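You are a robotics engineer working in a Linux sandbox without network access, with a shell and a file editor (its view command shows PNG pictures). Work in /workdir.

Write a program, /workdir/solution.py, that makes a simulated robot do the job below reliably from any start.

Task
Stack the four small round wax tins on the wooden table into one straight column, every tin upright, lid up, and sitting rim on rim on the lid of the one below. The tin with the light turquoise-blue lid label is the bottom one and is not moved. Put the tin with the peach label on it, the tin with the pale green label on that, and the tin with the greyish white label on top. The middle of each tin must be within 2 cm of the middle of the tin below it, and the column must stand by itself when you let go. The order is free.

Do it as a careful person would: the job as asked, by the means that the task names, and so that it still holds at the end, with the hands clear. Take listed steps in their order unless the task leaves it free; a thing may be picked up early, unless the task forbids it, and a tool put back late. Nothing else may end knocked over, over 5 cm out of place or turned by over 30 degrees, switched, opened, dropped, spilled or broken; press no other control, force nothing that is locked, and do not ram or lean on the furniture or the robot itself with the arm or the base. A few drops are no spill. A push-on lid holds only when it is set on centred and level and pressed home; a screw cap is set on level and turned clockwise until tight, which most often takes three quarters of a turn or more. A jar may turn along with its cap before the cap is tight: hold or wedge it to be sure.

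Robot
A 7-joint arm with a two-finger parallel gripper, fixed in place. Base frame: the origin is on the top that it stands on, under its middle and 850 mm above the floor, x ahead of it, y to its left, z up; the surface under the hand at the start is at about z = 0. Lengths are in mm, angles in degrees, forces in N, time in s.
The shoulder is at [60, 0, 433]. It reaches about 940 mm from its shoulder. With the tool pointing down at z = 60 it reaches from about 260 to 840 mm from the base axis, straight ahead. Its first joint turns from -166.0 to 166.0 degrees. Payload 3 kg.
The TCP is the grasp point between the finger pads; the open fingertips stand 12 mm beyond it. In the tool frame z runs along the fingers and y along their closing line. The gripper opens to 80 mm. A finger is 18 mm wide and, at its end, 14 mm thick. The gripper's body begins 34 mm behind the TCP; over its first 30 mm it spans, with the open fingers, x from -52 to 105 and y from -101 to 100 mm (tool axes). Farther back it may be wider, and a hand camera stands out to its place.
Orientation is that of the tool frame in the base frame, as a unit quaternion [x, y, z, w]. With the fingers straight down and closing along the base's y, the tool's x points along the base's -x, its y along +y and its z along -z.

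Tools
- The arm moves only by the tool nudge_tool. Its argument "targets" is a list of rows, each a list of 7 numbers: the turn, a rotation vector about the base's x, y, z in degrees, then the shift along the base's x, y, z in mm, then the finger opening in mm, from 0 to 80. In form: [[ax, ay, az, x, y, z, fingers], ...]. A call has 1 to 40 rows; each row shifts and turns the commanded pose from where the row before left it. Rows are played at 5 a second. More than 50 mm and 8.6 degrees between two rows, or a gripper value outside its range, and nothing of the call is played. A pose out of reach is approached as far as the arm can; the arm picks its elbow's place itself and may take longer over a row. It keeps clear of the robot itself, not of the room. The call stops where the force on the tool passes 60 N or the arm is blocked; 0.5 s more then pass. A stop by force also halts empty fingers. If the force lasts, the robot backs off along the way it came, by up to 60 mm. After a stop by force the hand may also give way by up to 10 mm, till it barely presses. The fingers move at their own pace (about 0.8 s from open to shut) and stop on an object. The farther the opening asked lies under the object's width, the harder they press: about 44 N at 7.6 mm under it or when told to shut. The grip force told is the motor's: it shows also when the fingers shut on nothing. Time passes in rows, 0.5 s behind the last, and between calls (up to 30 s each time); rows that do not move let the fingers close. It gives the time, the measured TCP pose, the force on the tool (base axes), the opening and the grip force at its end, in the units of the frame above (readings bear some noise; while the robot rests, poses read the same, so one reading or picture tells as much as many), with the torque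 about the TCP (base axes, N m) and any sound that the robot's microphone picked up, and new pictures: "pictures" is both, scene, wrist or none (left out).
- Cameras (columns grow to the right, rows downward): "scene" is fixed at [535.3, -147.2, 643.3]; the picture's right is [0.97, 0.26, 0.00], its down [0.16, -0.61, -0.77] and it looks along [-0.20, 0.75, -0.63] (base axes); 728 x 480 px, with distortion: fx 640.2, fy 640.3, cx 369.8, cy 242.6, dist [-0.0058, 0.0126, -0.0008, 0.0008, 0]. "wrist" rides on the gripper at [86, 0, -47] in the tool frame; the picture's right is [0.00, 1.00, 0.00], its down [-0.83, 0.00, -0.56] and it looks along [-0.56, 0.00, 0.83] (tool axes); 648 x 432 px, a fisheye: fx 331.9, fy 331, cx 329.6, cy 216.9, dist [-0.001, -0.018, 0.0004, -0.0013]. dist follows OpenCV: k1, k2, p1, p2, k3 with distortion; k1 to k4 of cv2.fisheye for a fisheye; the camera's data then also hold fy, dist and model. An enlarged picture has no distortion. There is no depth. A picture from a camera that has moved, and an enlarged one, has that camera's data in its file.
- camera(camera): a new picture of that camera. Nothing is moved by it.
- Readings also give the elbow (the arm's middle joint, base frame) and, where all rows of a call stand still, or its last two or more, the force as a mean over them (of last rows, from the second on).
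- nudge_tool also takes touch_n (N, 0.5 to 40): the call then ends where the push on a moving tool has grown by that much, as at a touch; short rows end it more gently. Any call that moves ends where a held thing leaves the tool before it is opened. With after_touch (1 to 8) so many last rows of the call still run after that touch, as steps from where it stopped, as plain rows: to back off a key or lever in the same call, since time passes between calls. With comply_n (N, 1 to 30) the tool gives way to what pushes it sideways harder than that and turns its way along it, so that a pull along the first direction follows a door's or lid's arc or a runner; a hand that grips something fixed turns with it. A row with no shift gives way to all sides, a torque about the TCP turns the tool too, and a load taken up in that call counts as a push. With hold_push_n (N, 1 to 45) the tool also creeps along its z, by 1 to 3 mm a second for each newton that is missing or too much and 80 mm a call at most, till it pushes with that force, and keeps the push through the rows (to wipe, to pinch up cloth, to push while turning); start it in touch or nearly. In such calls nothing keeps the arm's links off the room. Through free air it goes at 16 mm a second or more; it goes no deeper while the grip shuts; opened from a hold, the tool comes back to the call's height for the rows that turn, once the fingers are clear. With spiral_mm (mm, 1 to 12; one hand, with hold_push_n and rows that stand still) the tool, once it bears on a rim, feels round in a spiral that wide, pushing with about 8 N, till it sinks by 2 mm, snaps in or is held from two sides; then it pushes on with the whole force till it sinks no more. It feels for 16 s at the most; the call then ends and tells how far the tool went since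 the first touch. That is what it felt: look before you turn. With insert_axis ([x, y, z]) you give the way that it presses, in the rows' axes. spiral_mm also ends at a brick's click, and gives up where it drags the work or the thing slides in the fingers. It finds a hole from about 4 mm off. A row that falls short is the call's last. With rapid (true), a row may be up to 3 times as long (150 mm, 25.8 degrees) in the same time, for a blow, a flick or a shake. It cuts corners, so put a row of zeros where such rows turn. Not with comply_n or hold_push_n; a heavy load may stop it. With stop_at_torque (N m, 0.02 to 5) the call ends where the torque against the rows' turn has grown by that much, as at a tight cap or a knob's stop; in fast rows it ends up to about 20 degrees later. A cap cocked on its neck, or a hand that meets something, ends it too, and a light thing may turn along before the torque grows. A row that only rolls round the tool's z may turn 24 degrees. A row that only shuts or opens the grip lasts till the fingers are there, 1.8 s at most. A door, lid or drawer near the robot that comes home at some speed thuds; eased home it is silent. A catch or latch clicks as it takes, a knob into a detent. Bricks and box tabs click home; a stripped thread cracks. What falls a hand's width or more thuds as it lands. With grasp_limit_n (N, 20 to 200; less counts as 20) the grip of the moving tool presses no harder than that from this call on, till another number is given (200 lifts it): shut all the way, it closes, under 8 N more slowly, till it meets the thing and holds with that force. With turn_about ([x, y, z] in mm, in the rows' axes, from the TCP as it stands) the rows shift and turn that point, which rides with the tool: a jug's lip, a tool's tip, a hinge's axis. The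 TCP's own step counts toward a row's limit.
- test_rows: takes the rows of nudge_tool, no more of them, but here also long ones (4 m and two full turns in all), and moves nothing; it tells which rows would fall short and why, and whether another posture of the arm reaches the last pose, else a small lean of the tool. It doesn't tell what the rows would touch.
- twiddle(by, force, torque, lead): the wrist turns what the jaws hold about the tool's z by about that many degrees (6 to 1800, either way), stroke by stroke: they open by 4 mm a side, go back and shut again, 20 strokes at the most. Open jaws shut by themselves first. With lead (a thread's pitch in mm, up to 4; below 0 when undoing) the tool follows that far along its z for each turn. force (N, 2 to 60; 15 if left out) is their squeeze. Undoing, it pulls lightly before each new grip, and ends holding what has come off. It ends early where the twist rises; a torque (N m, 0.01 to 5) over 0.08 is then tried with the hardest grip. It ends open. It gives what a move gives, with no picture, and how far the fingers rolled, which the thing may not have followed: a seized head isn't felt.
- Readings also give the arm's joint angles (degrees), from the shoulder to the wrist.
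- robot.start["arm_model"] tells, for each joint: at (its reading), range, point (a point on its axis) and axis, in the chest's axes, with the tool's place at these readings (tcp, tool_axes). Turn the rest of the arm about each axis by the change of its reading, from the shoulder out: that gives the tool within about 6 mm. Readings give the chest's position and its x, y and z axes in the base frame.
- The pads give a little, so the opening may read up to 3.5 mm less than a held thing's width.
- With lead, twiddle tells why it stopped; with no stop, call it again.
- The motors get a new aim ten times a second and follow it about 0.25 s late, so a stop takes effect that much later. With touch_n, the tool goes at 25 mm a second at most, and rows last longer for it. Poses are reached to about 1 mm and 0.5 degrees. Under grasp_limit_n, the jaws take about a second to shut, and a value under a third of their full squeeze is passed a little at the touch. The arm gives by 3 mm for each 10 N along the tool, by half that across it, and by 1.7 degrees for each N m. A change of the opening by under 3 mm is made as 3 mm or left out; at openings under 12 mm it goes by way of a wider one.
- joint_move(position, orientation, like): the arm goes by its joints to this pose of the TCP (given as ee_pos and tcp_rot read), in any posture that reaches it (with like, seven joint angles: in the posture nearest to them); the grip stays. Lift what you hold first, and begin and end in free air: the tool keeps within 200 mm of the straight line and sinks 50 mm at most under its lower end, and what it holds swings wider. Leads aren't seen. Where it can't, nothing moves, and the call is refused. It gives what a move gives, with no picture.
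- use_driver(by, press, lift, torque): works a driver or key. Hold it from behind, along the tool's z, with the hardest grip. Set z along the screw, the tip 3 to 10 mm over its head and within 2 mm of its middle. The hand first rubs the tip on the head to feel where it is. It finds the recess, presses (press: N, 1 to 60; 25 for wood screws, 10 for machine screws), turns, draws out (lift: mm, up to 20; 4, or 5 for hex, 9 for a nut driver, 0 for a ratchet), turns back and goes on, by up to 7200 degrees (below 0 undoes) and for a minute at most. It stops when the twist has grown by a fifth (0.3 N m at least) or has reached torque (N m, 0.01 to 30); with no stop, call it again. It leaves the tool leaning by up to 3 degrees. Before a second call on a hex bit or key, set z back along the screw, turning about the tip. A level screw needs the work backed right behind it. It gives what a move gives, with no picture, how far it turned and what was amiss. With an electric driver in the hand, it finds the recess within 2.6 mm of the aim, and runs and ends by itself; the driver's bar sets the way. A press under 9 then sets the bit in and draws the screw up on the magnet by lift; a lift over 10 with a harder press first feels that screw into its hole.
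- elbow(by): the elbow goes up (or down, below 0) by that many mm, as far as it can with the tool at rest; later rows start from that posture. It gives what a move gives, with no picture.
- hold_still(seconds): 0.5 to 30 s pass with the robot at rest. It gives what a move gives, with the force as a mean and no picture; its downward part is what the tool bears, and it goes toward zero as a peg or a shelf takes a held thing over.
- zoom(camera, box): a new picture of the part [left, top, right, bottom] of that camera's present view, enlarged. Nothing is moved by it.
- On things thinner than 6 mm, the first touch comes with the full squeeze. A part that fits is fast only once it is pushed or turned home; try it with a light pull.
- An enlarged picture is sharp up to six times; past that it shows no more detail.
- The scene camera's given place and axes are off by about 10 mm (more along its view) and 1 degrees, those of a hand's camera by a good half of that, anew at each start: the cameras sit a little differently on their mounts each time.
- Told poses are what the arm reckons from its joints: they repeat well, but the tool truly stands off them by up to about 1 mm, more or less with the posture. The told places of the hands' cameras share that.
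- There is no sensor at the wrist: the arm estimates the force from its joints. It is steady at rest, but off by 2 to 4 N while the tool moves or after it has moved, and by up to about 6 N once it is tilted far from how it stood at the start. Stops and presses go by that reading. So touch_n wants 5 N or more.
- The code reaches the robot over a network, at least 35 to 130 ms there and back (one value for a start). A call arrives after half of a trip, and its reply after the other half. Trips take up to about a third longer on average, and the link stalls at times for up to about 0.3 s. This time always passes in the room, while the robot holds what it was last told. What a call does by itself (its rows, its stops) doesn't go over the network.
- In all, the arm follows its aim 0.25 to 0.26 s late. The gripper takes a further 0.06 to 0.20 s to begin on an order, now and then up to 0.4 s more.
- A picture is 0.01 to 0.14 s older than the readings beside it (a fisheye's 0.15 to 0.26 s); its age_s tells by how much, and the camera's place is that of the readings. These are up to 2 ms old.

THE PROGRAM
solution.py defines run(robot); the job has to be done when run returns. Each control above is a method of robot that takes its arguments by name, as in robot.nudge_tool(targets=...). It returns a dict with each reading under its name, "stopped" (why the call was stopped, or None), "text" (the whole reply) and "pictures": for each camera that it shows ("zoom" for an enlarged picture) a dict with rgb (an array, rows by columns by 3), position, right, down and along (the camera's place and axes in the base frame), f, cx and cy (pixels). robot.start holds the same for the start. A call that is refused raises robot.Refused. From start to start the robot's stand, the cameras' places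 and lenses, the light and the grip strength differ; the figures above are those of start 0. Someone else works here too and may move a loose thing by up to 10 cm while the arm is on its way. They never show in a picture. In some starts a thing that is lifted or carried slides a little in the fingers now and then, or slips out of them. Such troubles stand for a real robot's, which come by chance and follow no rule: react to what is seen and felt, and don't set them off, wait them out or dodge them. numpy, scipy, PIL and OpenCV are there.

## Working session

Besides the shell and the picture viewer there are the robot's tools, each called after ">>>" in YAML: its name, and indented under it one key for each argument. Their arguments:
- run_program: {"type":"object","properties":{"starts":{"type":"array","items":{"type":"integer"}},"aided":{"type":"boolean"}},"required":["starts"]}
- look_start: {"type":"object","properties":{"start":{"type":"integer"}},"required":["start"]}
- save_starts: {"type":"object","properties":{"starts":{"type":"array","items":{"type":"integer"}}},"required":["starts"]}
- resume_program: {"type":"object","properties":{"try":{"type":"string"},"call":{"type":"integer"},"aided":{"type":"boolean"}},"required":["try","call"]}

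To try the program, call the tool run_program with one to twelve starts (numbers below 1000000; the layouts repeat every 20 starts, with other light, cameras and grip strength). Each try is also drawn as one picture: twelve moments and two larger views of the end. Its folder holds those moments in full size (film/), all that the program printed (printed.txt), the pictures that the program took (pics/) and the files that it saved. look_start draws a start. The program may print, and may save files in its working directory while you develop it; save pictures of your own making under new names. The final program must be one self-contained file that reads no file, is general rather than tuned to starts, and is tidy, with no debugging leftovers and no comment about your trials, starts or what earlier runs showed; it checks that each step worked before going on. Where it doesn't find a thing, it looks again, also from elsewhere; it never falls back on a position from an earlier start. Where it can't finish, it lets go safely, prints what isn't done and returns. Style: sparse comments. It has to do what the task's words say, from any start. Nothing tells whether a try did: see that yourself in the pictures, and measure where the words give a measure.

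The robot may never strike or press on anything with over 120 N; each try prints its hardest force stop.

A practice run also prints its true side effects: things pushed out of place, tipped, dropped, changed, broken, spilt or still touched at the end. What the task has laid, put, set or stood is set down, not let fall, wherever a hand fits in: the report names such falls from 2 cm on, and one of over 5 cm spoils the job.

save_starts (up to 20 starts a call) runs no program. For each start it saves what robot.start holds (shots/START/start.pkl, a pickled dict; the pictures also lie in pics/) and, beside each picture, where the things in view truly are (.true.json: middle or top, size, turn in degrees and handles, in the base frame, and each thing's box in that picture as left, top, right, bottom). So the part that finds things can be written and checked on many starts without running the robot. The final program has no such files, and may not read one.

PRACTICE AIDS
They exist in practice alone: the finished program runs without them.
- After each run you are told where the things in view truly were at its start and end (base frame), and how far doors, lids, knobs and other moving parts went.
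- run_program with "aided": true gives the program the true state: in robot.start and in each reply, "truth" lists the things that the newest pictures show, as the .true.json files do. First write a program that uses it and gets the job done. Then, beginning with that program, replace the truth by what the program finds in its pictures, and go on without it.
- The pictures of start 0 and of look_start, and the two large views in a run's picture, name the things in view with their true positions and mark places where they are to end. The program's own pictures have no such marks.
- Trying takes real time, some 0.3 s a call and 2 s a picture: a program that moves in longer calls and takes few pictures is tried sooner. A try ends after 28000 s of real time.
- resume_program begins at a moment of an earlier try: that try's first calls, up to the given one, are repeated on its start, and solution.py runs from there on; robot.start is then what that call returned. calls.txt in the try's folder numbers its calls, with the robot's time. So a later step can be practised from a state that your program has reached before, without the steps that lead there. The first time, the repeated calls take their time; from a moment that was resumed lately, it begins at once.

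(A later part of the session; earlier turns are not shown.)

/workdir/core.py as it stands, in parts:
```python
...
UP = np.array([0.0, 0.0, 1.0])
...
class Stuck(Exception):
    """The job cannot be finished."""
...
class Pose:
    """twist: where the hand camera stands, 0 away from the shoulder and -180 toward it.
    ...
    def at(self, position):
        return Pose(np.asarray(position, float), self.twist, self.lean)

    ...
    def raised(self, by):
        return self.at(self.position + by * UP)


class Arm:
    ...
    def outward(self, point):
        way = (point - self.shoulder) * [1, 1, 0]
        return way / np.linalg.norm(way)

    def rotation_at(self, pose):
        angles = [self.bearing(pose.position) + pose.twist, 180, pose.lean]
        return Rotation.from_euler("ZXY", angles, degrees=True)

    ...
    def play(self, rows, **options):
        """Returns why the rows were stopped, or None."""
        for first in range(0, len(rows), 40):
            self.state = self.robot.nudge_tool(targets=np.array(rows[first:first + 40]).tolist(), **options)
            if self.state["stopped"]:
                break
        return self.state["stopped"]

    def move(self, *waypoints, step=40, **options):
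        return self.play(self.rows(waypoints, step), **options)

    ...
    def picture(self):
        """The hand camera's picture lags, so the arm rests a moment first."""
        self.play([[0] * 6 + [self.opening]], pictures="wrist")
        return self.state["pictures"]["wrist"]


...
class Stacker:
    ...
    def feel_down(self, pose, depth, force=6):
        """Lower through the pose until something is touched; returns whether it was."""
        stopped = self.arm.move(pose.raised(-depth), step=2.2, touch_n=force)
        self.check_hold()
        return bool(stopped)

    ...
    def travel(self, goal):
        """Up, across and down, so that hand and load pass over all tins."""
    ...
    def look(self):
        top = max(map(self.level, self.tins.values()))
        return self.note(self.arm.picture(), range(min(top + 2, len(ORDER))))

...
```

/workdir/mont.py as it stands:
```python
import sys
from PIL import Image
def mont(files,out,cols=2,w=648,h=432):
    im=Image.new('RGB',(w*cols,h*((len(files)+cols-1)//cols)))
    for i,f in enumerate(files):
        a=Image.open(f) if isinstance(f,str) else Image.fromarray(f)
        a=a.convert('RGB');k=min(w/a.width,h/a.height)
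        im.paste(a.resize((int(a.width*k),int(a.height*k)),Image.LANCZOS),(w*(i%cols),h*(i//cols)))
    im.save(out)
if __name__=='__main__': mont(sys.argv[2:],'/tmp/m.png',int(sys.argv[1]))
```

View /tmp/m.png

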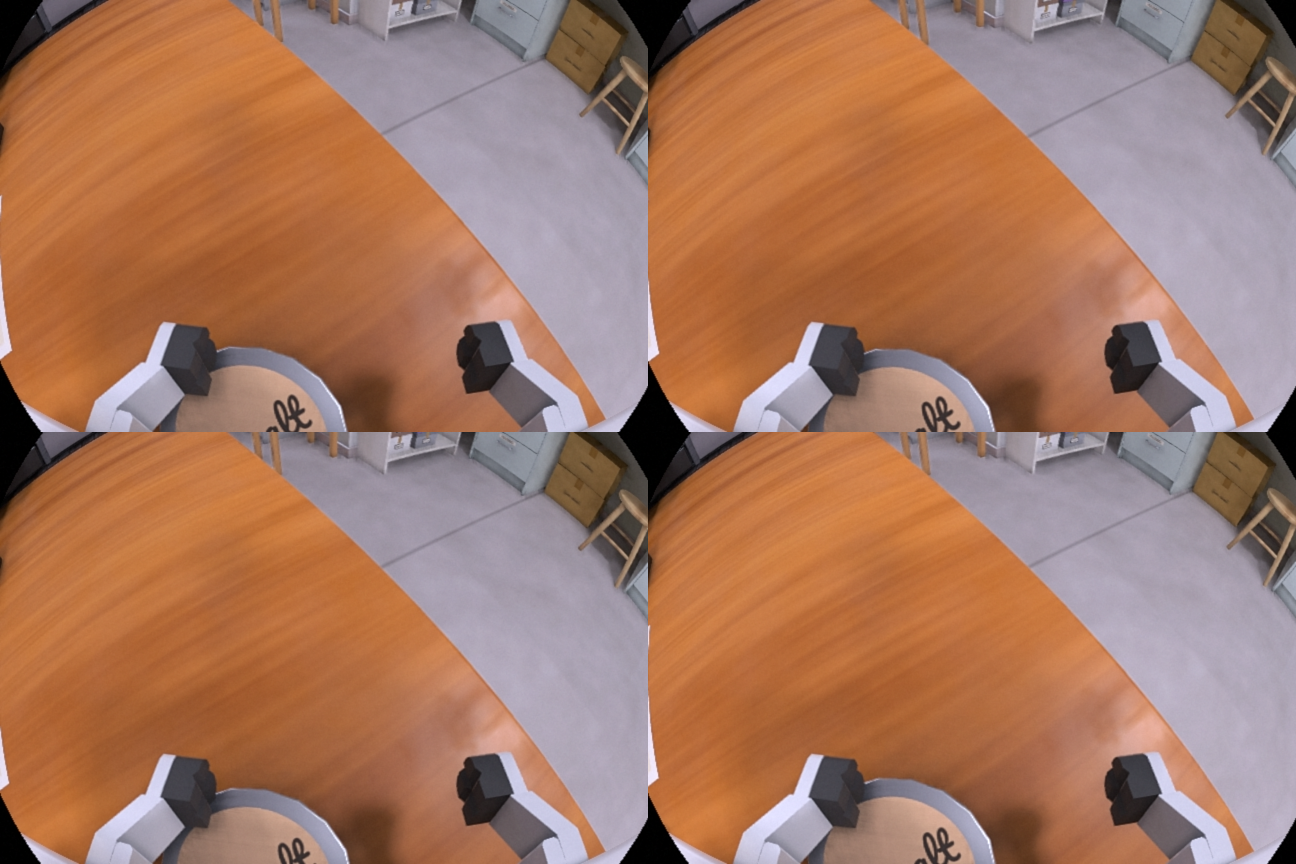

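```bash
cd /workdir && cat > dev_far.py <<'E'


_survey = Stacker.survey
def survey(self, altitude):
    _survey(self, altitude)
    for past, lean, press in ((0, 62, 1), (0, 50, 1), (0, 40, 1), (-8, 62, 3), (-16, 62, 1), (-22, 62, 1)):
        lid = self.tins['green']
        self.travel(Pose(lid + 58 * UP, -90, 40)); self.look()
        lid = self.tins['green']; u = np.cross(self.arm.outward(lid), UP)
        spot = lid + past * u
        pose = Pose(spot, -123, lean)
        for _ in range(2): pose = pose.at(spot - self.arm.rotation_at(pose).apply([-9, -50, 12]))
        room = self.room(pose.at(pose.position - 12 * u), lid)
        print('DEV', past, lean, press, 'lid', lid, 'room', room)
        if room < 3: continue
        self.travel(pose.raised(10))
        print('DEV felt', self.feel_down(pose, 8, force=5), self.arm.position - pose.position)
        pose = self.arm.pose.raised(-press)
        self.arm.move(pose); self.arm.picture()
        end = pose.at(pose.position - 12 * u)
        self.arm.play([[0, 0, 0, *(-2 * u), 80]] * 6); self.arm.picture()
        self.arm.move(end.raised(10), step=3)
    self.travel(Pose(lid + 58 * UP, -90, 40)); self.look()
    print('DEV', self.tins['green'])
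    raise Stuck('dev')
Stacker.survey = survey
E
cat core.py dev_far.py dev_tail.py > solution.py; python -c "import solution"
```

```text
(no output)
```

>>> run_program:
  starts: [10]
  aided: true

```text
start 10: the program ran to its end; ended at 121 s after 92 calls; force stops 0; side effects: none; picture: runs/012_start10/film.png
truly, at the start (base frame, mm): candle tin middle [692.0, 567.0, 13.0], turned -50.0 degrees; candle tin middle [558.0, 494.0, 13.0], turned -50.0 degrees; candle tin middle [463.0, 374.0, 13.0], turned -50.0 degrees; candle tin middle [344.0, 313.0, 13.0], turned -50.0 degrees
truly, at the end (base frame, mm): candle tin middle [692.0, 567.0, 13.0], turned -50.0 degrees; candle tin middle [558.0, 494.0, 13.0], turned -50.0 degrees; candle tin middle [450.0, 386.0, 13.0], turned -50.0 degrees; candle tin middle [344.0, 313.0, 13.0], turned -50.0 degrees; fine liner middle [370.0, 546.0, -2.0], turned 40.0 degrees; thanks stamp middle [501.0, 655.0, 26.0], turned 40.0 degrees; pin back middle [188.0, 490.0, -1.0], turned -20.0 degrees; note pad middle [280.0, 638.0, -2.0], turned 40.0 degrees; pin back middle [135.0, 445.0, -1.0], turned -50.0 degrees; badge parts tray middle [140.0, 494.0, 1.0], turned -50.0 degrees
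truly, parts that move: embosser crank turns from 0 (shut) to 1440 (open) degrees: 0 at the start, 0 to 0 on the way, 0 at the end
```

```bash
cd /workdir && grep -v '^   saw\|every row\|TRUE' runs/012_start10/trace.txt | cut -c1-140 | sed -n 13,100p
```

```text
#18 t=27.7 n=17 p=[463.6, 374.2, 89.7] F=[-3.5, 0.5, 0.2] w=80.0/0.0 q=[48, 43, 4, 113, -60, 51, -32] 
#19 t=28.6 n=1 p=[463.7, 374.6, 89.9] F=[-3.3, 0.5, 0.4] w=80.0/0.1 q=[48, 42, 4, 113, -60, 51, -32] 
DEV 0 62 1 lid [462.04 374.48  31.76] room 11.655286367061043
#21 t=30.9 n=7 p=[412.2, 368.4, 90.5] F=[-3.2, -0.4, 1.2] w=80.0/0.0 q=[57, 56, 3, 93, -40, 88, -19] 
#22 t=33.3 n=8 p=[412.8, 369.4, 55.1] F=[-4.1, -2.2, 1.2] w=80.0/0.0 q=[57, 61, 3, 89, -40, 87, -19] 
#23 t=35.3 n=11 p=[412.3, 369.4, 47.9] F=[-2.1, -1.5, 1.8] w=80.0/0.0 q=[58, 62, 3, 88, -40, 86, -19] {'stopped in row 7': "the force on the
DEV felt True [0.36 0.5  2.56]
#24 t=36.1 n=1 p=[412.4, 369.8, 47.8] F=[-2.5, -1.5, 3.4] w=80.0/0.0 q=[58, 62, 3, 88, -40, 86, -19] 
#25 t=36.8 n=1 p=[412.4, 369.8, 47.8] F=[-2.4, -1.5, 3.5] w=80.0/0.1 q=[58, 62, 3, 88, -40, 86, -19] 
#26 t=38.6 n=6 p=[404.2, 378.8, 47.7] F=[-2.8, -1.6, 2.9] w=80.0/0.2 q=[58, 63, 3, 87, -39, 88, -18] 
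#27 t=39.4 n=1 p=[404.2, 378.7, 47.7] F=[-3.4, -1.0, 4.7] w=80.0/0.1 q=[58, 63, 3, 87, -39, 88, -18] 
#28 t=40.7 n=4 p=[403.6, 377.9, 56.3] F=[-4.8, -0.9, 0.2] w=80.0/0.0 q=[58, 61, 4, 89, -40, 87, -19] 
#30 t=43.2 n=9 p=[461.7, 374.5, 89.8] F=[-3.8, -2.9, -1.4] w=80.0/0.1 q=[48, 42, 4, 113, -60, 51, -32] 
#31 t=44.0 n=1 p=[461.6, 374.6, 89.6] F=[-3.8, -2.9, -1.3] w=80.0/0.0 q=[48, 42, 4, 113, -60, 51, -32] 
DEV 0 50 1 lid [461.84 374.32  31.74] room 10.34804397816909
#33 t=46.1 n=6 p=[412.1, 365.5, 89.7] F=[-4.7, -2.1, 0.1] w=80.0/0.0 q=[52, 48, 6, 102, -39, 74, -19] 
#34 t=48.3 n=8 p=[413.0, 366.7, 57.3] F=[-3.9, -0.5, 0.3] w=80.0/0.1 q=[52, 53, 5, 100, -40, 73, -18] 
#35 t=50.4 n=12 p=[412.4, 366.6, 48.9] F=[-3.2, -0.5, 2.2] w=80.0/0.0 q=[52, 54, 5, 99, -40, 72, -17] {'stopped in row 7': "the force on the
DEV felt True [-0.    0.5   2.55]
#36 t=51.1 n=1 p=[412.7, 367.1, 49.2] F=[-4.1, -0.7, 2.5] w=80.0/0.2 q=[52, 54, 5, 99, -40, 73, -18] 
#37 t=51.9 n=1 p=[412.7, 367.1, 49.2] F=[-3.9, -0.9, 1.9] w=80.0/0.1 q=[52, 54, 5, 99, -40, 73, -18] 
#38 t=53.6 n=6 p=[405.0, 375.7, 49.2] F=[-4.1, -2.8, 3.7] w=80.0/0.2 q=[53, 55, 6, 98, -40, 73, -18] 
#39 t=54.4 n=1 p=[404.8, 375.6, 49.2] F=[-4.2, -2.7, 3.9] w=80.0/0.0 q=[53, 55, 6, 98, -40, 73, -18] 
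#40 t=55.8 n=4 p=[403.2, 374.9, 56.9] F=[-3.9, -2.0, -0.2] w=80.0/0.1 q=[53, 53, 6, 99, -40, 73, -18] 
#42 t=58.0 n=8 p=[462.3, 374.8, 89.4] F=[-3.4, -1.7, -0.5] w=80.0/0.1 q=[48, 43, 4, 113, -60, 51, -32] 
#43 t=58.7 n=1 p=[462.3, 374.8, 89.3] F=[-3.3, -2.5, -0.8] w=80.0/0.1 q=[48, 43, 4, 113, -60, 51, -32] 
DEV 0 40 1 lid [461.86 374.17  31.47] room 8.746960236407443
#45 t=60.8 n=6 p=[412.1, 363.3, 90.2] F=[-3.9, -1.3, 1.2] w=80.0/0.1 q=[47, 44, 8, 110, -39, 63, -19] 
#46 t=63.0 n=8 p=[413.5, 363.8, 56.8] F=[-2.6, -1.5, 0.5] w=80.0/0.0 q=[47, 48, 7, 107, -40, 61, -18] 
#47 t=64.9 n=11 p=[413.7, 363.6, 49.6] F=[-3.8, -0.5, 1.8] w=80.0/0.0 q=[47, 49, 7, 107, -41, 61, -18] {'stopped in row 7': "the force on th
DEV felt True [ 0.73 -0.04  3.15]
#48 t=65.8 n=1 p=[413.8, 363.8, 49.5] F=[-3.7, 0.2, 4.2] w=80.0/0.1 q=[48, 50, 7, 106, -41, 61, -18] 
#49 t=66.6 n=1 p=[413.7, 363.7, 49.5] F=[-3.8, 0.0, 4.3] w=80.0/0.0 q=[48, 50, 7, 106, -41, 61, -18] 
#50 t=68.4 n=6 p=[405.5, 372.1, 49.3] F=[-1.9, -1.7, 3.8] w=80.0/0.1 q=[48, 50, 7, 106, -40, 62, -17] 
#51 t=69.2 n=1 p=[405.4, 372.2, 49.3] F=[-1.9, -1.5, 4.1] w=80.0/0.0 q=[48, 50, 7, 106, -40, 62, -17] 
#52 t=70.7 n=5 p=[404.9, 372.2, 57.6] F=[-2.4, -1.3, 0.6] w=80.0/0.0 q=[48, 48, 8, 107, -40, 62, -18] 
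#54 t=72.8 n=7 p=[461.6, 374.3, 90.0] F=[-2.4, -1.2, 0.7] w=80.0/0.0 q=[47, 42, 4, 113, -60, 51, -32] 
#55 t=73.5 n=1 p=[461.3, 374.2, 89.8] F=[-2.5, -1.2, 0.7] w=80.0/0.1 q=[47, 42, 4, 113, -60, 51, -31] 
DEV -8 62 3 lid [454.1  382.68  31.62] room 19.777330905243275
#57 t=75.9 n=7 p=[398.5, 380.9, 89.8] F=[-2.6, -0.8, 0.0] w=80.0/0.1 q=[58, 56, 5, 93, -41, 88, -19] 
#58 t=78.1 n=8 p=[399.2, 381.1, 55.6] F=[-4.9, -2.9, 1.1] w=80.0/0.1 q=[59, 61, 4, 89, -41, 87, -18] 
#59 t=79.9 n=11 p=[400.0, 381.5, 48.2] F=[-4.1, -0.5, 2.7] w=80.0/0.0 q=[58, 62, 4, 88, -41, 87, -18] {'stopped in row 7': "the force on the
DEV felt True [1.34 0.42 3.  ]
#60 t=80.7 n=1 p=[400.5, 382.3, 47.6] F=[-3.8, -0.8, 6.6] w=80.0/0.0 q=[59, 62, 4, 88, -41, 87, -18] 
#61 t=81.5 n=1 p=[400.5, 382.2, 47.5] F=[-3.9, -0.7, 6.8] w=80.0/0.0 q=[59, 62, 4, 88, -41, 87, -18] 
#62 t=83.2 n=6 p=[391.8, 391.0, 47.5] F=[-3.2, -3.6, 6.0] w=80.0/0.1 q=[59, 63, 4, 87, -40, 88, -18] 
#63 t=84.0 n=1 p=[391.8, 391.0, 47.5] F=[-3.7, -3.0, 8.4] w=80.0/0.1 q=[59, 63, 4, 87, -40, 88, -18] 
#64 t=85.3 n=4 p=[390.6, 388.9, 52.7] F=[-4.7, -1.4, -0.7] w=80.0/0.2 q=[59, 61, 5, 88, -41, 87, -19] 
#66 t=87.9 n=9 p=[454.8, 382.5, 89.7] F=[-2.6, -2.5, -0.7] w=80.0/0.0 q=[48, 43, 5, 113, -60, 52, -32] 
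#67 t=88.7 n=1 p=[454.7, 382.6, 89.6] F=[-2.6, -2.5, -0.5] w=80.0/0.0 q=[48, 43, 5, 113, -60, 52, -32] 
DEV -16 62 1 lid [454.24 382.44  32.03] room 24.513738195568102
#69 t=90.9 n=7 p=[392.8, 385.5, 90.6] F=[-5.0, -1.1, -0.6] w=80.0/0.1 q=[59, 56, 5, 93, -41, 88, -19] 
#70 t=93.1 n=8 p=[393.1, 386.1, 55.4] F=[-2.2, -0.5, 2.0] w=80.0/0.0 q=[59, 61, 5, 89, -41, 87, -18] 
#71 t=95.2 n=11 p=[394.1, 386.8, 47.9] F=[-3.7, -1.2, 1.5] w=80.0/0.1 q=[59, 62, 4, 88, -41, 87, -18] {'stopped in row 8': "the force on the
DEV felt True [0.76 0.91 2.29]
#72 t=95.9 n=1 p=[394.0, 386.3, 48.2] F=[-4.2, 0.0, 3.9] w=80.0/0.0 q=[59, 62, 4, 88, -41, 87, -18] 
#73 t=96.7 n=1 p=[394.0, 386.3, 48.2] F=[-4.3, 0.2, 5.1] w=80.0/0.1 q=[59, 62, 4, 88, -41, 87, -18] 
#74 t=98.5 n=6 p=[385.1, 395.2, 47.9] F=[-3.1, -0.6, 5.1] w=80.0/0.1 q=[60, 62, 5, 87, -40, 88, -18] 
#75 t=99.2 n=1 p=[385.2, 395.2, 47.9] F=[-3.1, -0.6, 5.0] w=80.0/0.1 q=[60, 62, 5, 87, -40, 88, -18] 
#76 t=100.6 n=4 p=[385.5, 394.6, 55.7] F=[-3.5, -0.4, 1.5] w=80.0/0.1 q=[60, 61, 5, 89, -41, 87, -19] 
#78 t=102.8 n=8 p=[454.1, 382.4, 89.9] F=[-4.2, -2.8, -0.3] w=80.0/0.0 q=[48, 43, 5, 113, -61, 52, -31] 
#79 t=103.5 n=1 p=[453.8, 382.3, 90.2] F=[-4.7, -2.4, 0.4] w=80.0/0.2 q=[48, 42, 5, 113, -61, 52, -31] 
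DEV -22 62 1 lid [453.8  382.57  32.12] room 27.608886535165524
#81 t=105.7 n=6 p=[389.1, 389.4, 90.0] F=[-2.7, -1.7, 0.9] w=80.0/0.1 q=[59, 56, 5, 93, -41, 88, -19] 
#82 t=107.9 n=8 p=[389.7, 389.9, 56.2] F=[-3.7, -3.0, 2.0] w=80.0/0.0 q=[59, 61, 5, 89, -41, 87, -18] 
#83 t=110.0 n=11 p=[389.5, 390.5, 48.0] F=[-4.6, -1.7, 1.8] w=80.0/0.1 q=[60, 62, 5, 88, -41, 87, -18] {'stopped in row 8': "the force on th
DEV felt True [0.69 0.77 2.3 ]
#84 t=110.7 n=1 p=[389.6, 390.4, 48.1] F=[-3.6, -1.2, 4.8] w=80.0/0.2 q=[60, 62, 5, 88, -41, 87, -18] 
#85 t=111.5 n=1 p=[389.7, 390.4, 48.1] F=[-3.8, -0.3, 5.2] w=80.0/0.1 q=[60, 62, 5, 88, -41, 87, -18] 
#86 t=113.2 n=6 p=[381.7, 398.1, 47.8] F=[-3.9, -3.1, 3.5] w=80.0/0.0 q=[60, 63, 5, 87, -41, 88, -18] 
#87 t=114.0 n=1 p=[381.6, 398.2, 47.8] F=[-4.1, -3.0, 3.6] w=80.0/0.1 q=[60, 63, 5, 87, -41, 88, -18] 
#88 t=115.6 n=5 p=[379.8, 399.6, 56.0] F=[-5.7, -2.6, 1.2] w=80.0/0.1 q=[61, 61, 5, 88, -42, 88, -18] 
#90 t=117.8 n=8 p=[454.5, 382.3, 90.0] F=[-2.4, -0.6, -0.4] w=80.0/0.0 q=[48, 42, 5, 113, -61, 51, -31] 
#91 t=118.5 n=1 p=[454.3, 382.4, 89.8] F=[-2.4, -0.6, -0.5] w=80.0/0.0 q=[48, 42, 5, 113, -61, 51, -31] 
DEV [449.43 386.8   31.76]
Not done: dev. Not stacked: peach, green, white.
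#92 t=120.8 n=7 p=[454.1, 381.5, 294.2] F=[-2.8, 0.4, -1.7] w=80.0/0.1 q=[44, 16, 11, 120, -48, 63, -49] 
```

```bash
cd /workdir && cat > dev_far.py <<'E'


_survey = Stacker.survey
def survey(self, altitude):
    _survey(self, altitude)
    for past, lean, roll in ((0, 60, 3), (0, 60, 6), (-10, 60, 8), (-16, 52, 4), (-22, 60, 6), (-26, 60, 6)):
        lid = self.tins['green']
        self.travel(Pose(lid + 58 * UP, -90, 40)); self.look()
        lid = self.tins['green']; u = np.cross(self.arm.outward(lid), UP)
        spot = lid + past * u
        pose = Pose(spot, -123, lean)
        for _ in range(2): pose = pose.at(spot - self.arm.rotation_at(pose).apply([-11, -42, 12]))
        room = self.room(pose.at(pose.position - 12 * u), lid)
        print('DEV', past, lean, roll, 'lid', lid, 'room', room)
        if room < 3: continue
        self.travel(pose.raised(10))
        R = self.arm.rotation
        self.arm.play([[*R.apply([0, 0, roll]), 0, 0, 0, 80]], turn_about=R.apply([-11, -42, 12]).tolist())
        print('DEV felt', bool(self.arm.play([[0, 0, 0, 0, 0, -1.8, 80]] * 9, touch_n=5)))
        self.arm.play([[0, 0, 0, 0, 0, -1, 80]] + [[0, 0, 0, *(-2 * u), 80]] * 4); self.arm.picture()
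        self.arm.play([[0, 0, 0, 0, 0, 3, 80]] * 5)
    self.travel(Pose(lid + 58 * UP, -90, 40)); self.look()
    print('DEV', self.tins['green'])
    raise Stuck('dev')
Stacker.survey = survey
E
cat core.py dev_far.py dev_tail.py > solution.py; python -c "import solution"
```

```text
(no output)
```

>>> run_program:
  starts: [10,13]
  aided: true

```text
start 10: the program ran to its end; ended at 116 s after 86 calls; force stops 0; side effects: none; picture: runs/013_start10/film.png
truly, at the start (base frame, mm): candle tin middle [692.0, 567.0, 13.0], turned -50.0 degrees; candle tin middle [558.0, 494.0, 13.0], turned -50.0 degrees; candle tin middle [463.0, 374.0, 13.0], turned -50.0 degrees; candle tin middle [344.0, 313.0, 13.0], turned -50.0 degrees
truly, at the end (base frame, mm): candle tin middle [692.0, 567.0, 13.0], turned -50.0 degrees; candle tin middle [558.0, 494.0, 13.0], turned -50.0 degrees; candle tin middle [463.0, 374.0, 13.0], turned -50.0 degrees; candle tin middle [344.0, 313.0, 13.0], turned -50.0 degrees; fine liner middle [370.0, 546.0, -2.0], turned 40.0 degrees; thanks stamp middle [501.0, 655.0, 26.0], turned 40.0 degrees; pin back middle [188.0, 490.0, -1.0], turned -20.0 degrees; note pad middle [280.0, 638.0, -2.0], turned 40.0 degrees; pin back middle [135.0, 445.0, -1.0], turned -50.0 degrees
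truly, parts that move: embosser crank turns from 0 (shut) to 1440 (open) degrees: 0 at the start, 0 to 0 on the way, 0 at the end

start 13: the program ran to its end; ended at 116 s after 86 calls; force stops 0; side effects: none; picture: runs/013_start13/film.png
truly, at the start (base frame, mm): candle tin middle [908.0, 86.0, 11.0], turned -84.0 degrees; candle tin middle [756.0, 100.0, 11.0], turned -84.0 degrees; candle tin middle [609.0, 55.0, 11.0], turned -84.0 degrees; candle tin middle [477.0, 72.0, 11.0], turned -84.0 degrees; fine liner middle [629.0, 249.0, -4.0], turned 6.0 degrees
truly, at the end (base frame, mm): candle tin middle [908.0, 86.0, 11.0], turned -84.0 degrees; candle tin middle [756.0, 100.0, 11.0], turned -84.0 degrees; candle tin middle [609.0, 56.0, 11.0], turned -84.0 degrees; candle tin middle [477.0, 72.0, 11.0], turned -84.0 degrees; fine liner middle [629.0, 249.0, -4.0], turned 6.0 degrees; thanks stamp middle [799.0, 266.0, 24.0], turned 6.0 degrees; pin back middle [448.0, 306.0, -3.0], turned -54.0 degrees; note pad middle [607.0, 377.0, -4.0], turned 6.0 degrees; pin back middle [378.0, 299.0, -3.0], turned -84.0 degrees
truly, parts that move: embosser crank turns from 0 (shut) to 1440 (open) degrees: 0 at the start, 0 to 0 on the way, 0 at the end
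```

```bash
cd /workdir && grep -h 'DEV\|Trying' runs/013_start1*/trace.txt | cut -c1-140
```

```text
DEV 0 60 3 lid [461.61 374.31  31.43] room 15.459607441571219
DEV felt True
DEV 0 60 6 lid [461.57 374.6   31.61] room 15.701820399121118
DEV felt True
DEV -10 60 8 lid [461.56 374.22  31.45] room 18.068550493572072
DEV felt True
DEV -16 52 4 lid [461.58 374.17  31.4 ] room 19.109741639090714
DEV felt True
DEV -22 60 6 lid [461.61 374.3   31.67] room 23.36983780644173
DEV felt True
DEV -26 60 6 lid [461.81 374.19  31.45] room 24.933597658370118
DEV felt True
DEV [461.44 374.51  31.48]
DEV 0 60 3 lid [608.97  56.36  29.89] room 19.424246886349565
DEV felt True
DEV 0 60 6 lid [608.77  56.58  29.93] room 19.421574742085195
DEV felt True
DEV -10 60 8 lid [608.85  56.31  30.11] room 22.637213308827004
DEV felt True
DEV -16 52 4 lid [608.8   56.32  29.67] room 22.928011955074894
DEV felt True
DEV -22 60 6 lid [608.94  56.44  30.02] room 28.49376934887957
DEV felt True
DEV -26 60 6 lid [608.96  56.39  29.67] room 30.278704818828515
DEV felt True
DEV [608.24  57.38  29.99]
```

```bash
cd /workdir && grep -v '^   saw\|every row\|TRUE' runs/013_start10/trace.txt | cut -c1-75 | sed -n 15,60p; python - <<'E'
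import pickle,numpy as np
from mont import mont
log=pickle.load(open('runs/013_start10/log.pkl','rb'))
log2=pickle.load(open('runs/012_start10/log.pkl','rb'))
P=[r['pictures']['wrist']['rgb'][216:,40:364] for n,k,r in log if r.get('pictures') and 'wrist' in r['pictures'] and r['ee_pos'][2]<60]
Q=[log2[i][2]['pictures']['wrist']['rgb'][216:,40:364] for i in (51,87)]
mont([P[1],P[5]]+Q,'/tmp/m.png',2)
E
```

```text
DEV 0 60 3 lid [461.61 374.31  31.43] room 15.459607441571219
#21 t=30.9 n=7 p=[419.7, 369.7, 89.0] F=[-3.7, -0.8, 1.4] w=80.0/0.1 q=[56,
#22 t=33.1 n=7 p=[419.8, 369.5, 57.4] F=[-4.1, -2.0, 1.8] w=80.0/0.1 q=[56,
#23 t=33.9 n=1 p=[418.9, 369.9, 55.5] F=[-2.9, 0.5, 1.4] w=80.0/0.0 q=[57, 
#24 t=36.0 n=9 p=[419.3, 371.1, 46.5] F=[-3.7, -0.5, 4.0] w=80.0/0.1 q=[57,
DEV felt True
#25 t=37.6 n=5 p=[413.1, 376.7, 46.2] F=[-2.9, -1.6, 2.9] w=80.0/0.0 q=[57,
#26 t=38.4 n=1 p=[413.2, 376.6, 46.2] F=[-3.0, -1.6, 2.9] w=80.0/0.0 q=[57,
#27 t=40.0 n=5 p=[413.3, 375.9, 60.2] F=[-3.4, -0.9, 0.1] w=80.0/0.0 q=[57,
#29 t=42.1 n=8 p=[461.9, 374.8, 89.9] F=[-3.0, -1.6, -0.9] w=80.0/0.1 q=[48
#30 t=42.9 n=1 p=[461.7, 375.1, 89.6] F=[-3.6, -1.3, -0.6] w=80.0/0.0 q=[48
DEV 0 60 6 lid [461.57 374.6   31.61] room 15.701820399121118
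#32 t=45.2 n=7 p=[419.1, 369.9, 89.6] F=[-3.2, -2.0, 0.4] w=80.0/0.0 q=[56,
#33 t=47.4 n=8 p=[419.9, 369.3, 56.9] F=[-4.7, -2.0, 0.3] w=80.0/0.2 q=[56,
#34 t=48.1 n=1 p=[418.9, 371.7, 53.0] F=[-4.1, -0.8, -0.2] w=80.0/0.1 q=[57
#35 t=50.1 n=9 p=[419.3, 371.7, 44.7] F=[-3.8, -1.1, 2.2] w=80.0/0.1 q=[57,
DEV felt True
#36 t=51.7 n=5 p=[413.3, 378.0, 44.6] F=[-4.2, -1.1, 4.3] w=80.0/0.2 q=[58,
#37 t=52.5 n=1 p=[413.3, 378.0, 44.6] F=[-4.2, -1.1, 4.3] w=80.0/0.1 q=[58,
#38 t=54.0 n=5 p=[412.8, 377.3, 58.5] F=[-2.7, -1.2, 1.5] w=80.0/0.0 q=[58,
#40 t=56.4 n=9 p=[462.0, 374.7, 89.2] F=[-2.8, -1.8, -0.1] w=80.0/0.1 q=[48
#41 t=57.2 n=1 p=[461.9, 374.9, 89.1] F=[-2.8, -1.7, 0.1] w=80.0/0.1 q=[48,
DEV -10 60 8 lid [461.56 374.22  31.45] room 18.068550493572072
#43 t=59.5 n=7 p=[413.2, 376.5, 89.9] F=[-3.4, -1.0, 0.3] w=80.0/0.1 q=[57,
#44 t=61.7 n=8 p=[412.5, 375.8, 57.0] F=[-4.2, -0.6, 0.5] w=80.0/0.1 q=[57,
#45 t=62.4 n=1 p=[411.1, 377.5, 51.8] F=[-3.4, -0.9, 1.2] w=80.0/0.1 q=[58,
#46 t=64.5 n=9 p=[411.3, 378.6, 42.9] F=[-3.6, -1.2, 2.3] w=80.0/0.0 q=[58,
DEV felt True
#47 t=66.0 n=5 p=[405.8, 384.7, 42.9] F=[-4.3, -1.5, 4.1] w=80.0/0.0 q=[59,
#48 t=66.8 n=1 p=[405.8, 384.7, 42.9] F=[-4.3, -1.5, 4.2] w=80.0/0.0 q=[59,
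#49 t=68.4 n=5 p=[405.1, 384.1, 57.0] F=[-3.2, -1.1, -0.2] w=80.0/0.1 q=[59
#51 t=70.8 n=9 p=[461.9, 374.7, 89.0] F=[-2.4, -2.9, -1.4] w=80.0/0.0 q=[48
#52 t=71.5 n=1 p=[461.6, 374.7, 89.0] F=[-2.3, -3.2, -0.7] w=80.0/0.0 q=[48
DEV -16 52 4 lid [461.58 374.17  31.4 ] room 19.109741639090714
#54 t=73.6 n=6 p=[409.0, 378.1, 90.5] F=[-1.7, -1.5, 0.2] w=80.0/0.1 q=[54,
#55 t=75.8 n=8 p=[409.5, 377.1, 56.5] F=[-3.0, -1.1, 0.9] w=80.0/0.0 q=[54,
#56 t=76.6 n=1 p=[408.7, 379.3, 54.8] F=[-4.1, -2.4, -0.3] w=80.0/0.0 q=[54
#57 t=78.5 n=9 p=[408.7, 379.4, 47.1] F=[-3.7, -1.2, 0.8] w=80.0/0.1 q=[54,
DEV felt True
#58 t=80.1 n=5 p=[403.3, 385.7, 46.6] F=[-3.6, -1.2, 3.6] w=80.0/0.1 q=[55,
#59 t=80.8 n=1 p=[403.3, 385.7, 46.6] F=[-3.7, -1.3, 4.0] w=80.0/0.1 q=[55,
#60 t=82.4 n=5 p=[403.3, 385.2, 60.8] F=[-3.8, -2.0, 1.1] w=80.0/0.0 q=[55,
#62 t=84.4 n=7 p=[461.4, 374.5, 90.0] F=[-4.0, -1.8, 1.2] w=80.0/0.0 q=[48,
#63 t=85.2 n=1 p=[461.2, 374.6, 89.9] F=[-4.1, -1.8, 1.2] w=80.0/0.1 q=[48,
DEV -22 60 6 lid [461.61 374.3   31.67] room 23.36983780644173
#65 t=87.2 n=6 p=[404.5, 383.4, 90.0] F=[-2.3, -1.0, 2.0] w=80.0/0.0 q=[57,
```

View /tmp/m.png

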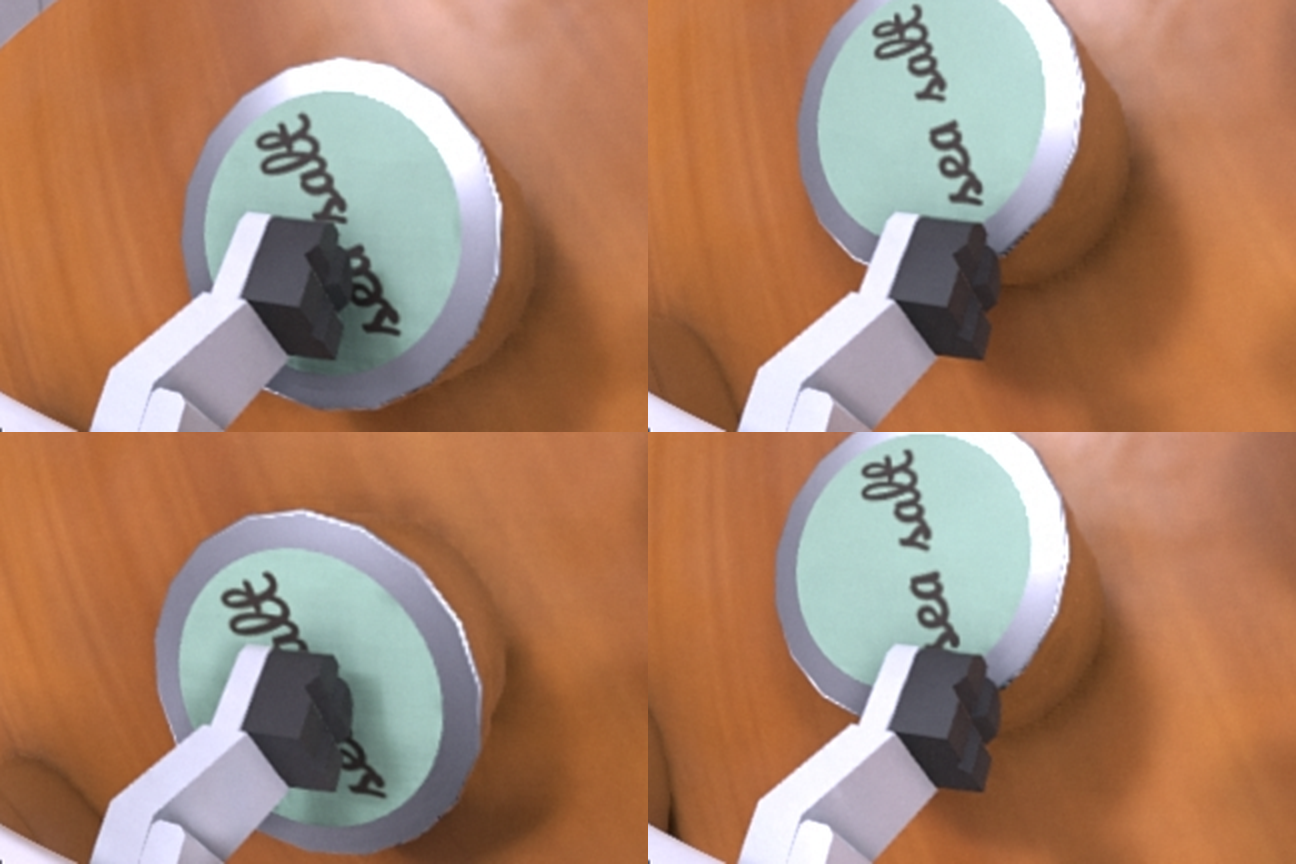

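```bash
cd /workdir && sed -i 's/in ((0, 60, 3).*/in ((0, 60, -4), (-10, 60, -10), (-10, 70, -20), (-16, 40, -5), (-22, 60, -8), (-26, 60, -8)):/; s/-11, -42, 12/-11, -53, 12/g' dev_far.py && cat core.py dev_far.py dev_tail.py > solution.py; python -c "import solution"
```

```text
(no output)
```

>>> run_program:
  starts: [10,13]
  aided: true

```text
start 10: the program ran to its end; ended at 151 s after 100 calls; force stops 0; side effects: none; picture: runs/014_start10/film.png
truly, at the start (base frame, mm): candle tin middle [692.0, 567.0, 13.0], turned -50.0 degrees; candle tin middle [558.0, 494.0, 13.0], turned -50.0 degrees; candle tin middle [463.0, 374.0, 13.0], turned -50.0 degrees; candle tin middle [344.0, 313.0, 13.0], turned -50.0 degrees
truly, at the end (base frame, mm): candle tin middle [559.0, 494.0, 55.0], turned -122.0 degrees; candle tin middle [558.0, 494.0, 13.0], turned -50.0 degrees; candle tin middle [560.0, 493.0, 97.0], turned -79.0 degrees; candle tin middle [560.0, 491.0, 139.0], turned -53.0 degrees; thanks stamp middle [501.0, 655.0, 26.0], turned 40.0 degrees; fine liner middle [370.0, 546.0, -2.0], turned 40.0 degrees; open ink pad middle [585.0, 726.0, -1.0], turned 40.0 degrees; note pad middle [280.0, 638.0, -2.0], turned 40.0 degrees; plain card middle [471.0, 799.0, -7.0], its own corners [[448.0, 711.0, -7.0], [561.0, 807.0, -7.0], [493.0, 887.0, -7.0], [380.0, 792.0, -7.0]], 100% lying open
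truly, parts that move: embosser crank turns from 0 (shut) to 1440 (open) degrees: 0 at the start, 0 to 0 on the way, 0 at the end

start 13: the program ran to its end; ended at 42 s after 38 calls; force stops 0; side effects: none; picture: runs/014_start13/film.png
truly, at the start (base frame, mm): candle tin middle [908.0, 86.0, 11.0], turned -84.0 degrees; candle tin middle [756.0, 100.0, 11.0], turned -84.0 degrees; candle tin middle [609.0, 55.0, 11.0], turned -84.0 degrees; candle tin middle [477.0, 72.0, 11.0], turned -84.0 degrees; fine liner middle [629.0, 249.0, -4.0], turned 6.0 degrees
truly, at the end (base frame, mm): candle tin middle [908.0, 86.0, 11.0], turned -84.0 degrees; candle tin middle [756.0, 100.0, 11.0], turned -84.0 degrees; candle tin middle [566.0, -6.0, 11.0], turned -84.0 degrees; candle tin middle [477.0, 72.0, 11.0], turned -84.0 degrees; fine liner middle [629.0, 249.0, -4.0], turned 6.0 degrees
truly, parts that move: embosser crank turns from 0 (shut) to 1440 (open) degrees: 0 at the start, 0 to 0 on the way, 0 at the end
```

```bash
cd /workdir && grep -h 'DEV\|Trying' runs/014_start1*/trace.txt | cut -c1-140
```

```text
DEV 0 60 -4 lid [464.02 374.11  31.93] room 10.231401436375641
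DEV felt False
DEV -10 60 -10 lid [464.02 374.11  31.93] room 14.28355217004945
Trying again: row 1 steps farther than a row can; nothing moved
DEV 0 60 -4 lid [565.34  -5.79  30.88] room 1.7283054250473708
DEV -10 60 -10 lid [565.72  -5.32  30.  ] room 1.0764219065015792
DEV -10 70 -20 lid [565.74  -5.39  29.97] room 1.075071535328054
DEV -16 40 -5 lid [565.67  -5.31  30.06] room 1.2107688581128109
DEV -22 60 -8 lid [565.86  -5.23  30.04] room 0.817295422162988
DEV -26 60 -8 lid [565.85  -5.21  29.96] room 0.6799463611567761
DEV [565.8   -5.24  29.97]
```

```bash
cd /workdir && grep -v '^   saw\|every row\|TRUE' runs/014_start10/trace.txt | cut -c1-75 | sed -n 15,24p; grep -v '^   saw\|every row' runs/014_start13/trace.txt | cut -c1-135 | sed -n 1,24p;  sed -i 's/\[0, 0, roll\]), 0, 0, 0, 80\]\]/[0, 0, roll \/ 3]), 0, 0, 0, 80]] * 3/; s/-1.8, 80\]\] \* 9/-1.8, 80]] * 12/' dev_far.py && cat core.py dev_far.py dev_tail.py > solution.py; python -c "import solution"
```

```text
DEV 0 60 -4 lid [464.02 374.11  31.93] room 10.231401436375641
#21 t=30.5 n=7 p=[411.3, 366.6, 88.7] F=[-3.9, -1.1, 0.3] w=80.0/0.0 q=[56,
#22 t=32.5 n=7 p=[411.2, 366.9, 57.2] F=[-1.9, -0.6, 0.3] w=80.0/0.0 q=[57,
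#23 t=33.3 n=1 p=[412.8, 364.9, 60.7] F=[-3.9, -1.1, -0.8] w=80.0/0.0 q=[56
#24 t=35.7 n=9 p=[412.7, 364.6, 44.4] F=[-3.1, -0.4, 1.5] w=80.0/0.1 q=[56,
DEV felt False
#25 t=37.2 n=5 p=[407.6, 370.9, 43.3] F=[-3.2, -0.8, -0.3] w=80.0/0.1 q=[57
#26 t=38.0 n=1 p=[407.6, 370.9, 43.3] F=[-3.1, -0.9, -0.3] w=80.0/0.2 q=[57
#27 t=39.7 n=5 p=[406.7, 370.6, 58.3] F=[-2.1, -1.1, -0.4] w=80.0/0.1 q=[57
#29 t=41.7 n=7 p=[464.4, 374.4, 90.8] F=[-3.9, -1.5, 1.1] w=80.0/0.0 q=[48,
#1 camera taken
   TRUE [([908.0, 86.0, 11.0], 0), ([756.0, 100.0, 11.0], 0), ([609.0, 55.0, 11.0], 0), ([477.0, 72.0, 11.0], 0)]
#3 t=2.2 n=5 p=[551.4, 65.5, 222.1] F=[0.8, -0.4, -0.1] w=80.0/0.0 q=[-6, 13, 14, 138, -6, 29, 5] 
#4 t=3.0 n=1 p=[551.4, 65.1, 222.3] F=[0.8, -0.5, 0.0] w=80.0/0.0 q=[-7, 13, 14, 138, -6, 29, 4] 
   TRUE [([908.0, 86.0, 11.0], 0), ([756.0, 100.0, 11.0], 0), ([609.0, 55.0, 11.0], 0), ([477.0, 72.0, 11.0], 0)]
#6 t=7.4 n=16 p=[572.2, 66.8, 222.3] F=[0.2, 0.7, -1.4] w=80.0/0.1 q=[-19, 17, 26, 134, -14, 32, -80] 
#7 t=8.2 n=1 p=[572.1, 66.8, 222.2] F=[0.2, 0.8, -1.4] w=80.0/0.1 q=[-19, 17, 26, 134, -14, 32, -80] 
   TRUE [([908.0, 86.0, 11.0], 0), ([756.0, 100.0, 11.0], 0), ([609.0, 55.0, 11.0], 0), ([477.0, 72.0, 11.0], 0)]
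#9 t=10.7 n=7 p=[769.4, 93.2, 222.3] F=[-1.9, -0.2, -0.8] w=80.0/0.0 q=[-9, 45, 21, 85, -18, 52, -80] 
#10 t=11.6 n=1 p=[769.3, 93.2, 222.1] F=[-1.6, -0.1, -0.4] w=80.0/0.2 q=[-9, 45, 21, 86, -19, 52, -80] 
   TRUE [([908.0, 86.0, 11.0], 0), ([756.0, 100.0, 11.0], 0), ([609.0, 55.0, 11.0], 0), ([477.0, 72.0, 11.0], 0)]
#12 t=14.3 n=8 p=[670.8, 80.5, 221.8] F=[0.3, 0.9, -0.8] w=80.0/0.1 q=[6, 27, 5, 118, -64, 37, -63] 
#13 t=15.1 n=1 p=[670.8, 80.4, 221.9] F=[0.1, 1.0, -1.0] w=80.0/0.1 q=[6, 27, 5, 118, -64, 37, -63] 
   TRUE [([908.0, 86.0, 11.0], 0), ([756.0, 100.0, 11.0], 0), ([609.0, 55.0, 11.0], 0), ([477.0, 72.0, 11.0], 0)]
#15 t=18.8 n=12 p=[769.4, 92.7, 222.1] F=[-1.2, -0.2, -1.2] w=80.0/0.1 q=[-22, 46, 34, 94, -37, 40, -159] 
#16 t=19.6 n=1 p=[769.5, 92.6, 221.9] F=[-1.1, -0.1, -1.1] w=80.0/0.1 q=[-22, 46, 34, 94, -37, 40, -159] 
   TRUE [([908.0, 86.0, 11.0], 0), ([756.0, 100.0, 11.0], 0), ([609.0, 55.0, 11.0], 0), ([477.0, 72.0, 11.0], 0)]
calib [5, 5, 4, 4] [-3.73  2.55 -0.41 -0.62  0.33  0.21] 31.71879454453449 33.20450496467888
#18 t=26.5 n=17 p=[609.3, 55.3, 89.3] F=[1.6, 0.6, -0.4] w=80.0/0.0 q=[18, 43, -4, 113, -54, 47, -35] 
#19 t=27.2 n=1 p=[609.6, 55.4, 89.5] F=[1.6, 0.6, -0.3] w=80.0/0.0 q=[18, 43, -4, 113, -54, 47, -35] 
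   TRUE [([908.0, 86.0, 11.0], 0), ([756.0, 100.0, 11.0], 0), ([566.0, -6.0, 11.0], 0), ([477.0, 72.0, 11.0], 0)]
DEV 0 60 -4 lid [565.34  -5.79  30.88] room 1.7283054250473708
#21 t=28.8 n=3 p=[565.3, -6.4, 89.3] F=[3.0, 1.2, -1.0] w=80.0/0.0 q=[15, 38, -7, 122, -56, 44, -29] 
#22 t=29.7 n=1 p=[565.5, -6.0, 89.1] F=[3.0, 1.3, -1.1] w=80.0/0.1 q=[15, 38, -7, 122, -56, 44, -30] 
```

>>> run_program:
  starts: [10,5]
  aided: true

```text
start 10: the program ran to its end; ended at 115 s after 86 calls; force stops 0; side effects: none; picture: runs/015_start10/film.png
truly, at the start (base frame, mm): candle tin middle [692.0, 567.0, 13.0], turned -50.0 degrees; candle tin middle [558.0, 494.0, 13.0], turned -50.0 degrees; candle tin middle [463.0, 374.0, 13.0], turned -50.0 degrees; candle tin middle [344.0, 313.0, 13.0], turned -50.0 degrees
truly, at the end (base frame, mm): candle tin middle [692.0, 567.0, 13.0], turned -50.0 degrees; candle tin middle [558.0, 494.0, 13.0], turned -50.0 degrees; candle tin middle [432.0, 409.0, 13.0], turned -50.0 degrees; candle tin middle [369.0, 255.0, 13.0], turned -49.0 degrees; fine liner middle [370.0, 546.0, -2.0], turned 40.0 degrees; thanks stamp middle [501.0, 655.0, 26.0], turned 40.0 degrees; pin back middle [188.0, 490.0, -1.0], turned -20.0 degrees; note pad middle [280.0, 638.0, -2.0], turned 40.0 degrees; pin back middle [135.0, 445.0, -1.0], turned -50.0 degrees; badge parts tray middle [140.0, 494.0, 1.0], turned -50.0 degrees; badge shell middle [144.0, 542.0, -1.0], turned -50.0 degrees
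truly, parts that move: embosser crank turns from 0 (shut) to 1440 (open) degrees: 0 at the start, 0 to 0 on the way, 0 at the end

start 5: the program ran to its end; ended at 83 s after 62 calls; force stops 0; side effects: none; picture: runs/015_start5/film.png
truly, at the start (base frame, mm): candle tin middle [16.0, -826.0, 12.0], turned -179.0 degrees; candle tin middle [42.0, -675.0, 12.0], turned -179.0 degrees; candle tin middle [9.0, -526.0, 12.0], turned -179.0 degrees; candle tin middle [36.0, -395.0, 12.0], turned -179.0 degrees; pin back middle [271.0, -385.0, -2.0], turned -149.0 degrees; fine liner middle [201.0, -561.0, -4.0], turned -89.0 degrees; pin back middle [270.0, -315.0, -2.0], turned -179.0 degrees; badge parts tray middle [305.0, -349.0, 0.0], turned -179.0 degrees; badge shell middle [339.0, -383.0, -2.0], turned -179.0 degrees; note pad middle [329.0, -548.0, -3.0], turned -89.0 degrees; badge shell middle [338.0, -313.0, -2.0], turned -179.0 degrees; thanks stamp middle [204.0, -731.0, 25.0], turned -89.0 degrees; gift tag middle [201.0, -181.0, -9.0], its own corners [[150.0, -147.0, -9.0], [151.0, -217.0, -9.0], [251.0, -215.0, -9.0], [250.0, -145.0, -9.0]], 100% lying open; brass eyelet middle [313.0, -196.0, -3.0], turned -179.0 degrees; brass eyelet middle [349.0, -196.0, -3.0], turned -179.0 degrees; eyelet tray middle [331.0, -178.0, -3.0], turned -179.0 degrees
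truly, at the end (base frame, mm): candle tin middle [16.0, -826.0, 12.0], turned -179.0 degrees; candle tin middle [42.0, -675.0, 12.0], turned -179.0 degrees; candle tin middle [-42.0, -545.0, 12.0], turned -179.0 degrees; candle tin middle [36.0, -395.0, 12.0], turned -179.0 degrees; fine liner middle [201.0, -561.0, -4.0], turned -89.0 degrees; thanks stamp middle [204.0, -731.0, 25.0], turned -89.0 degrees
```

```bash
cd /workdir && grep -h 'DEV\|Trying' runs/015_start*/trace.txt | cut -c1-140
```

```text
DEV 0 60 -4 lid [461.9  374.21  31.8 ] room 9.79783267115628
DEV felt True
DEV -10 60 -10 lid [456.17 380.17  31.52] room 17.484657062283052
DEV felt True
DEV -10 70 -20 lid [451.35 384.7   31.56] room 22.17688793735047
DEV felt True
DEV -16 40 -5 lid [446.03 390.37  31.55] room 22.1704293496199
DEV felt True
DEV -22 60 -8 lid [440.77 396.24  31.82] room 78.34730189312822
DEV felt True
DEV -26 60 -8 lid [436.18 402.9   31.36] room 86.3553624441116
DEV felt True
DEV [431.05 408.89  31.79]
DEV 0 60 -4 lid [ -65.17 -539.94   30.07] room 17.932270075665727
DEV felt True
DEV -10 60 -10 lid [ -56.89 -541.66   29.92] room 9.043362005383486
DEV felt True
DEV -10 70 -20 lid [ -48.51 -543.45   29.78] room -9.037048327677326
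DEV -16 40 -5 lid [ -48.7  -543.45   29.6 ] room 28.03287590915234
DEV felt True
DEV -22 60 -8 lid [ -40.89 -545.27   29.49] room -1.571300078386031
DEV -26 60 -8 lid [ -41.2  -545.21   29.93] room -0.22843774795411775
DEV [ -41.09 -545.21   29.68]
```

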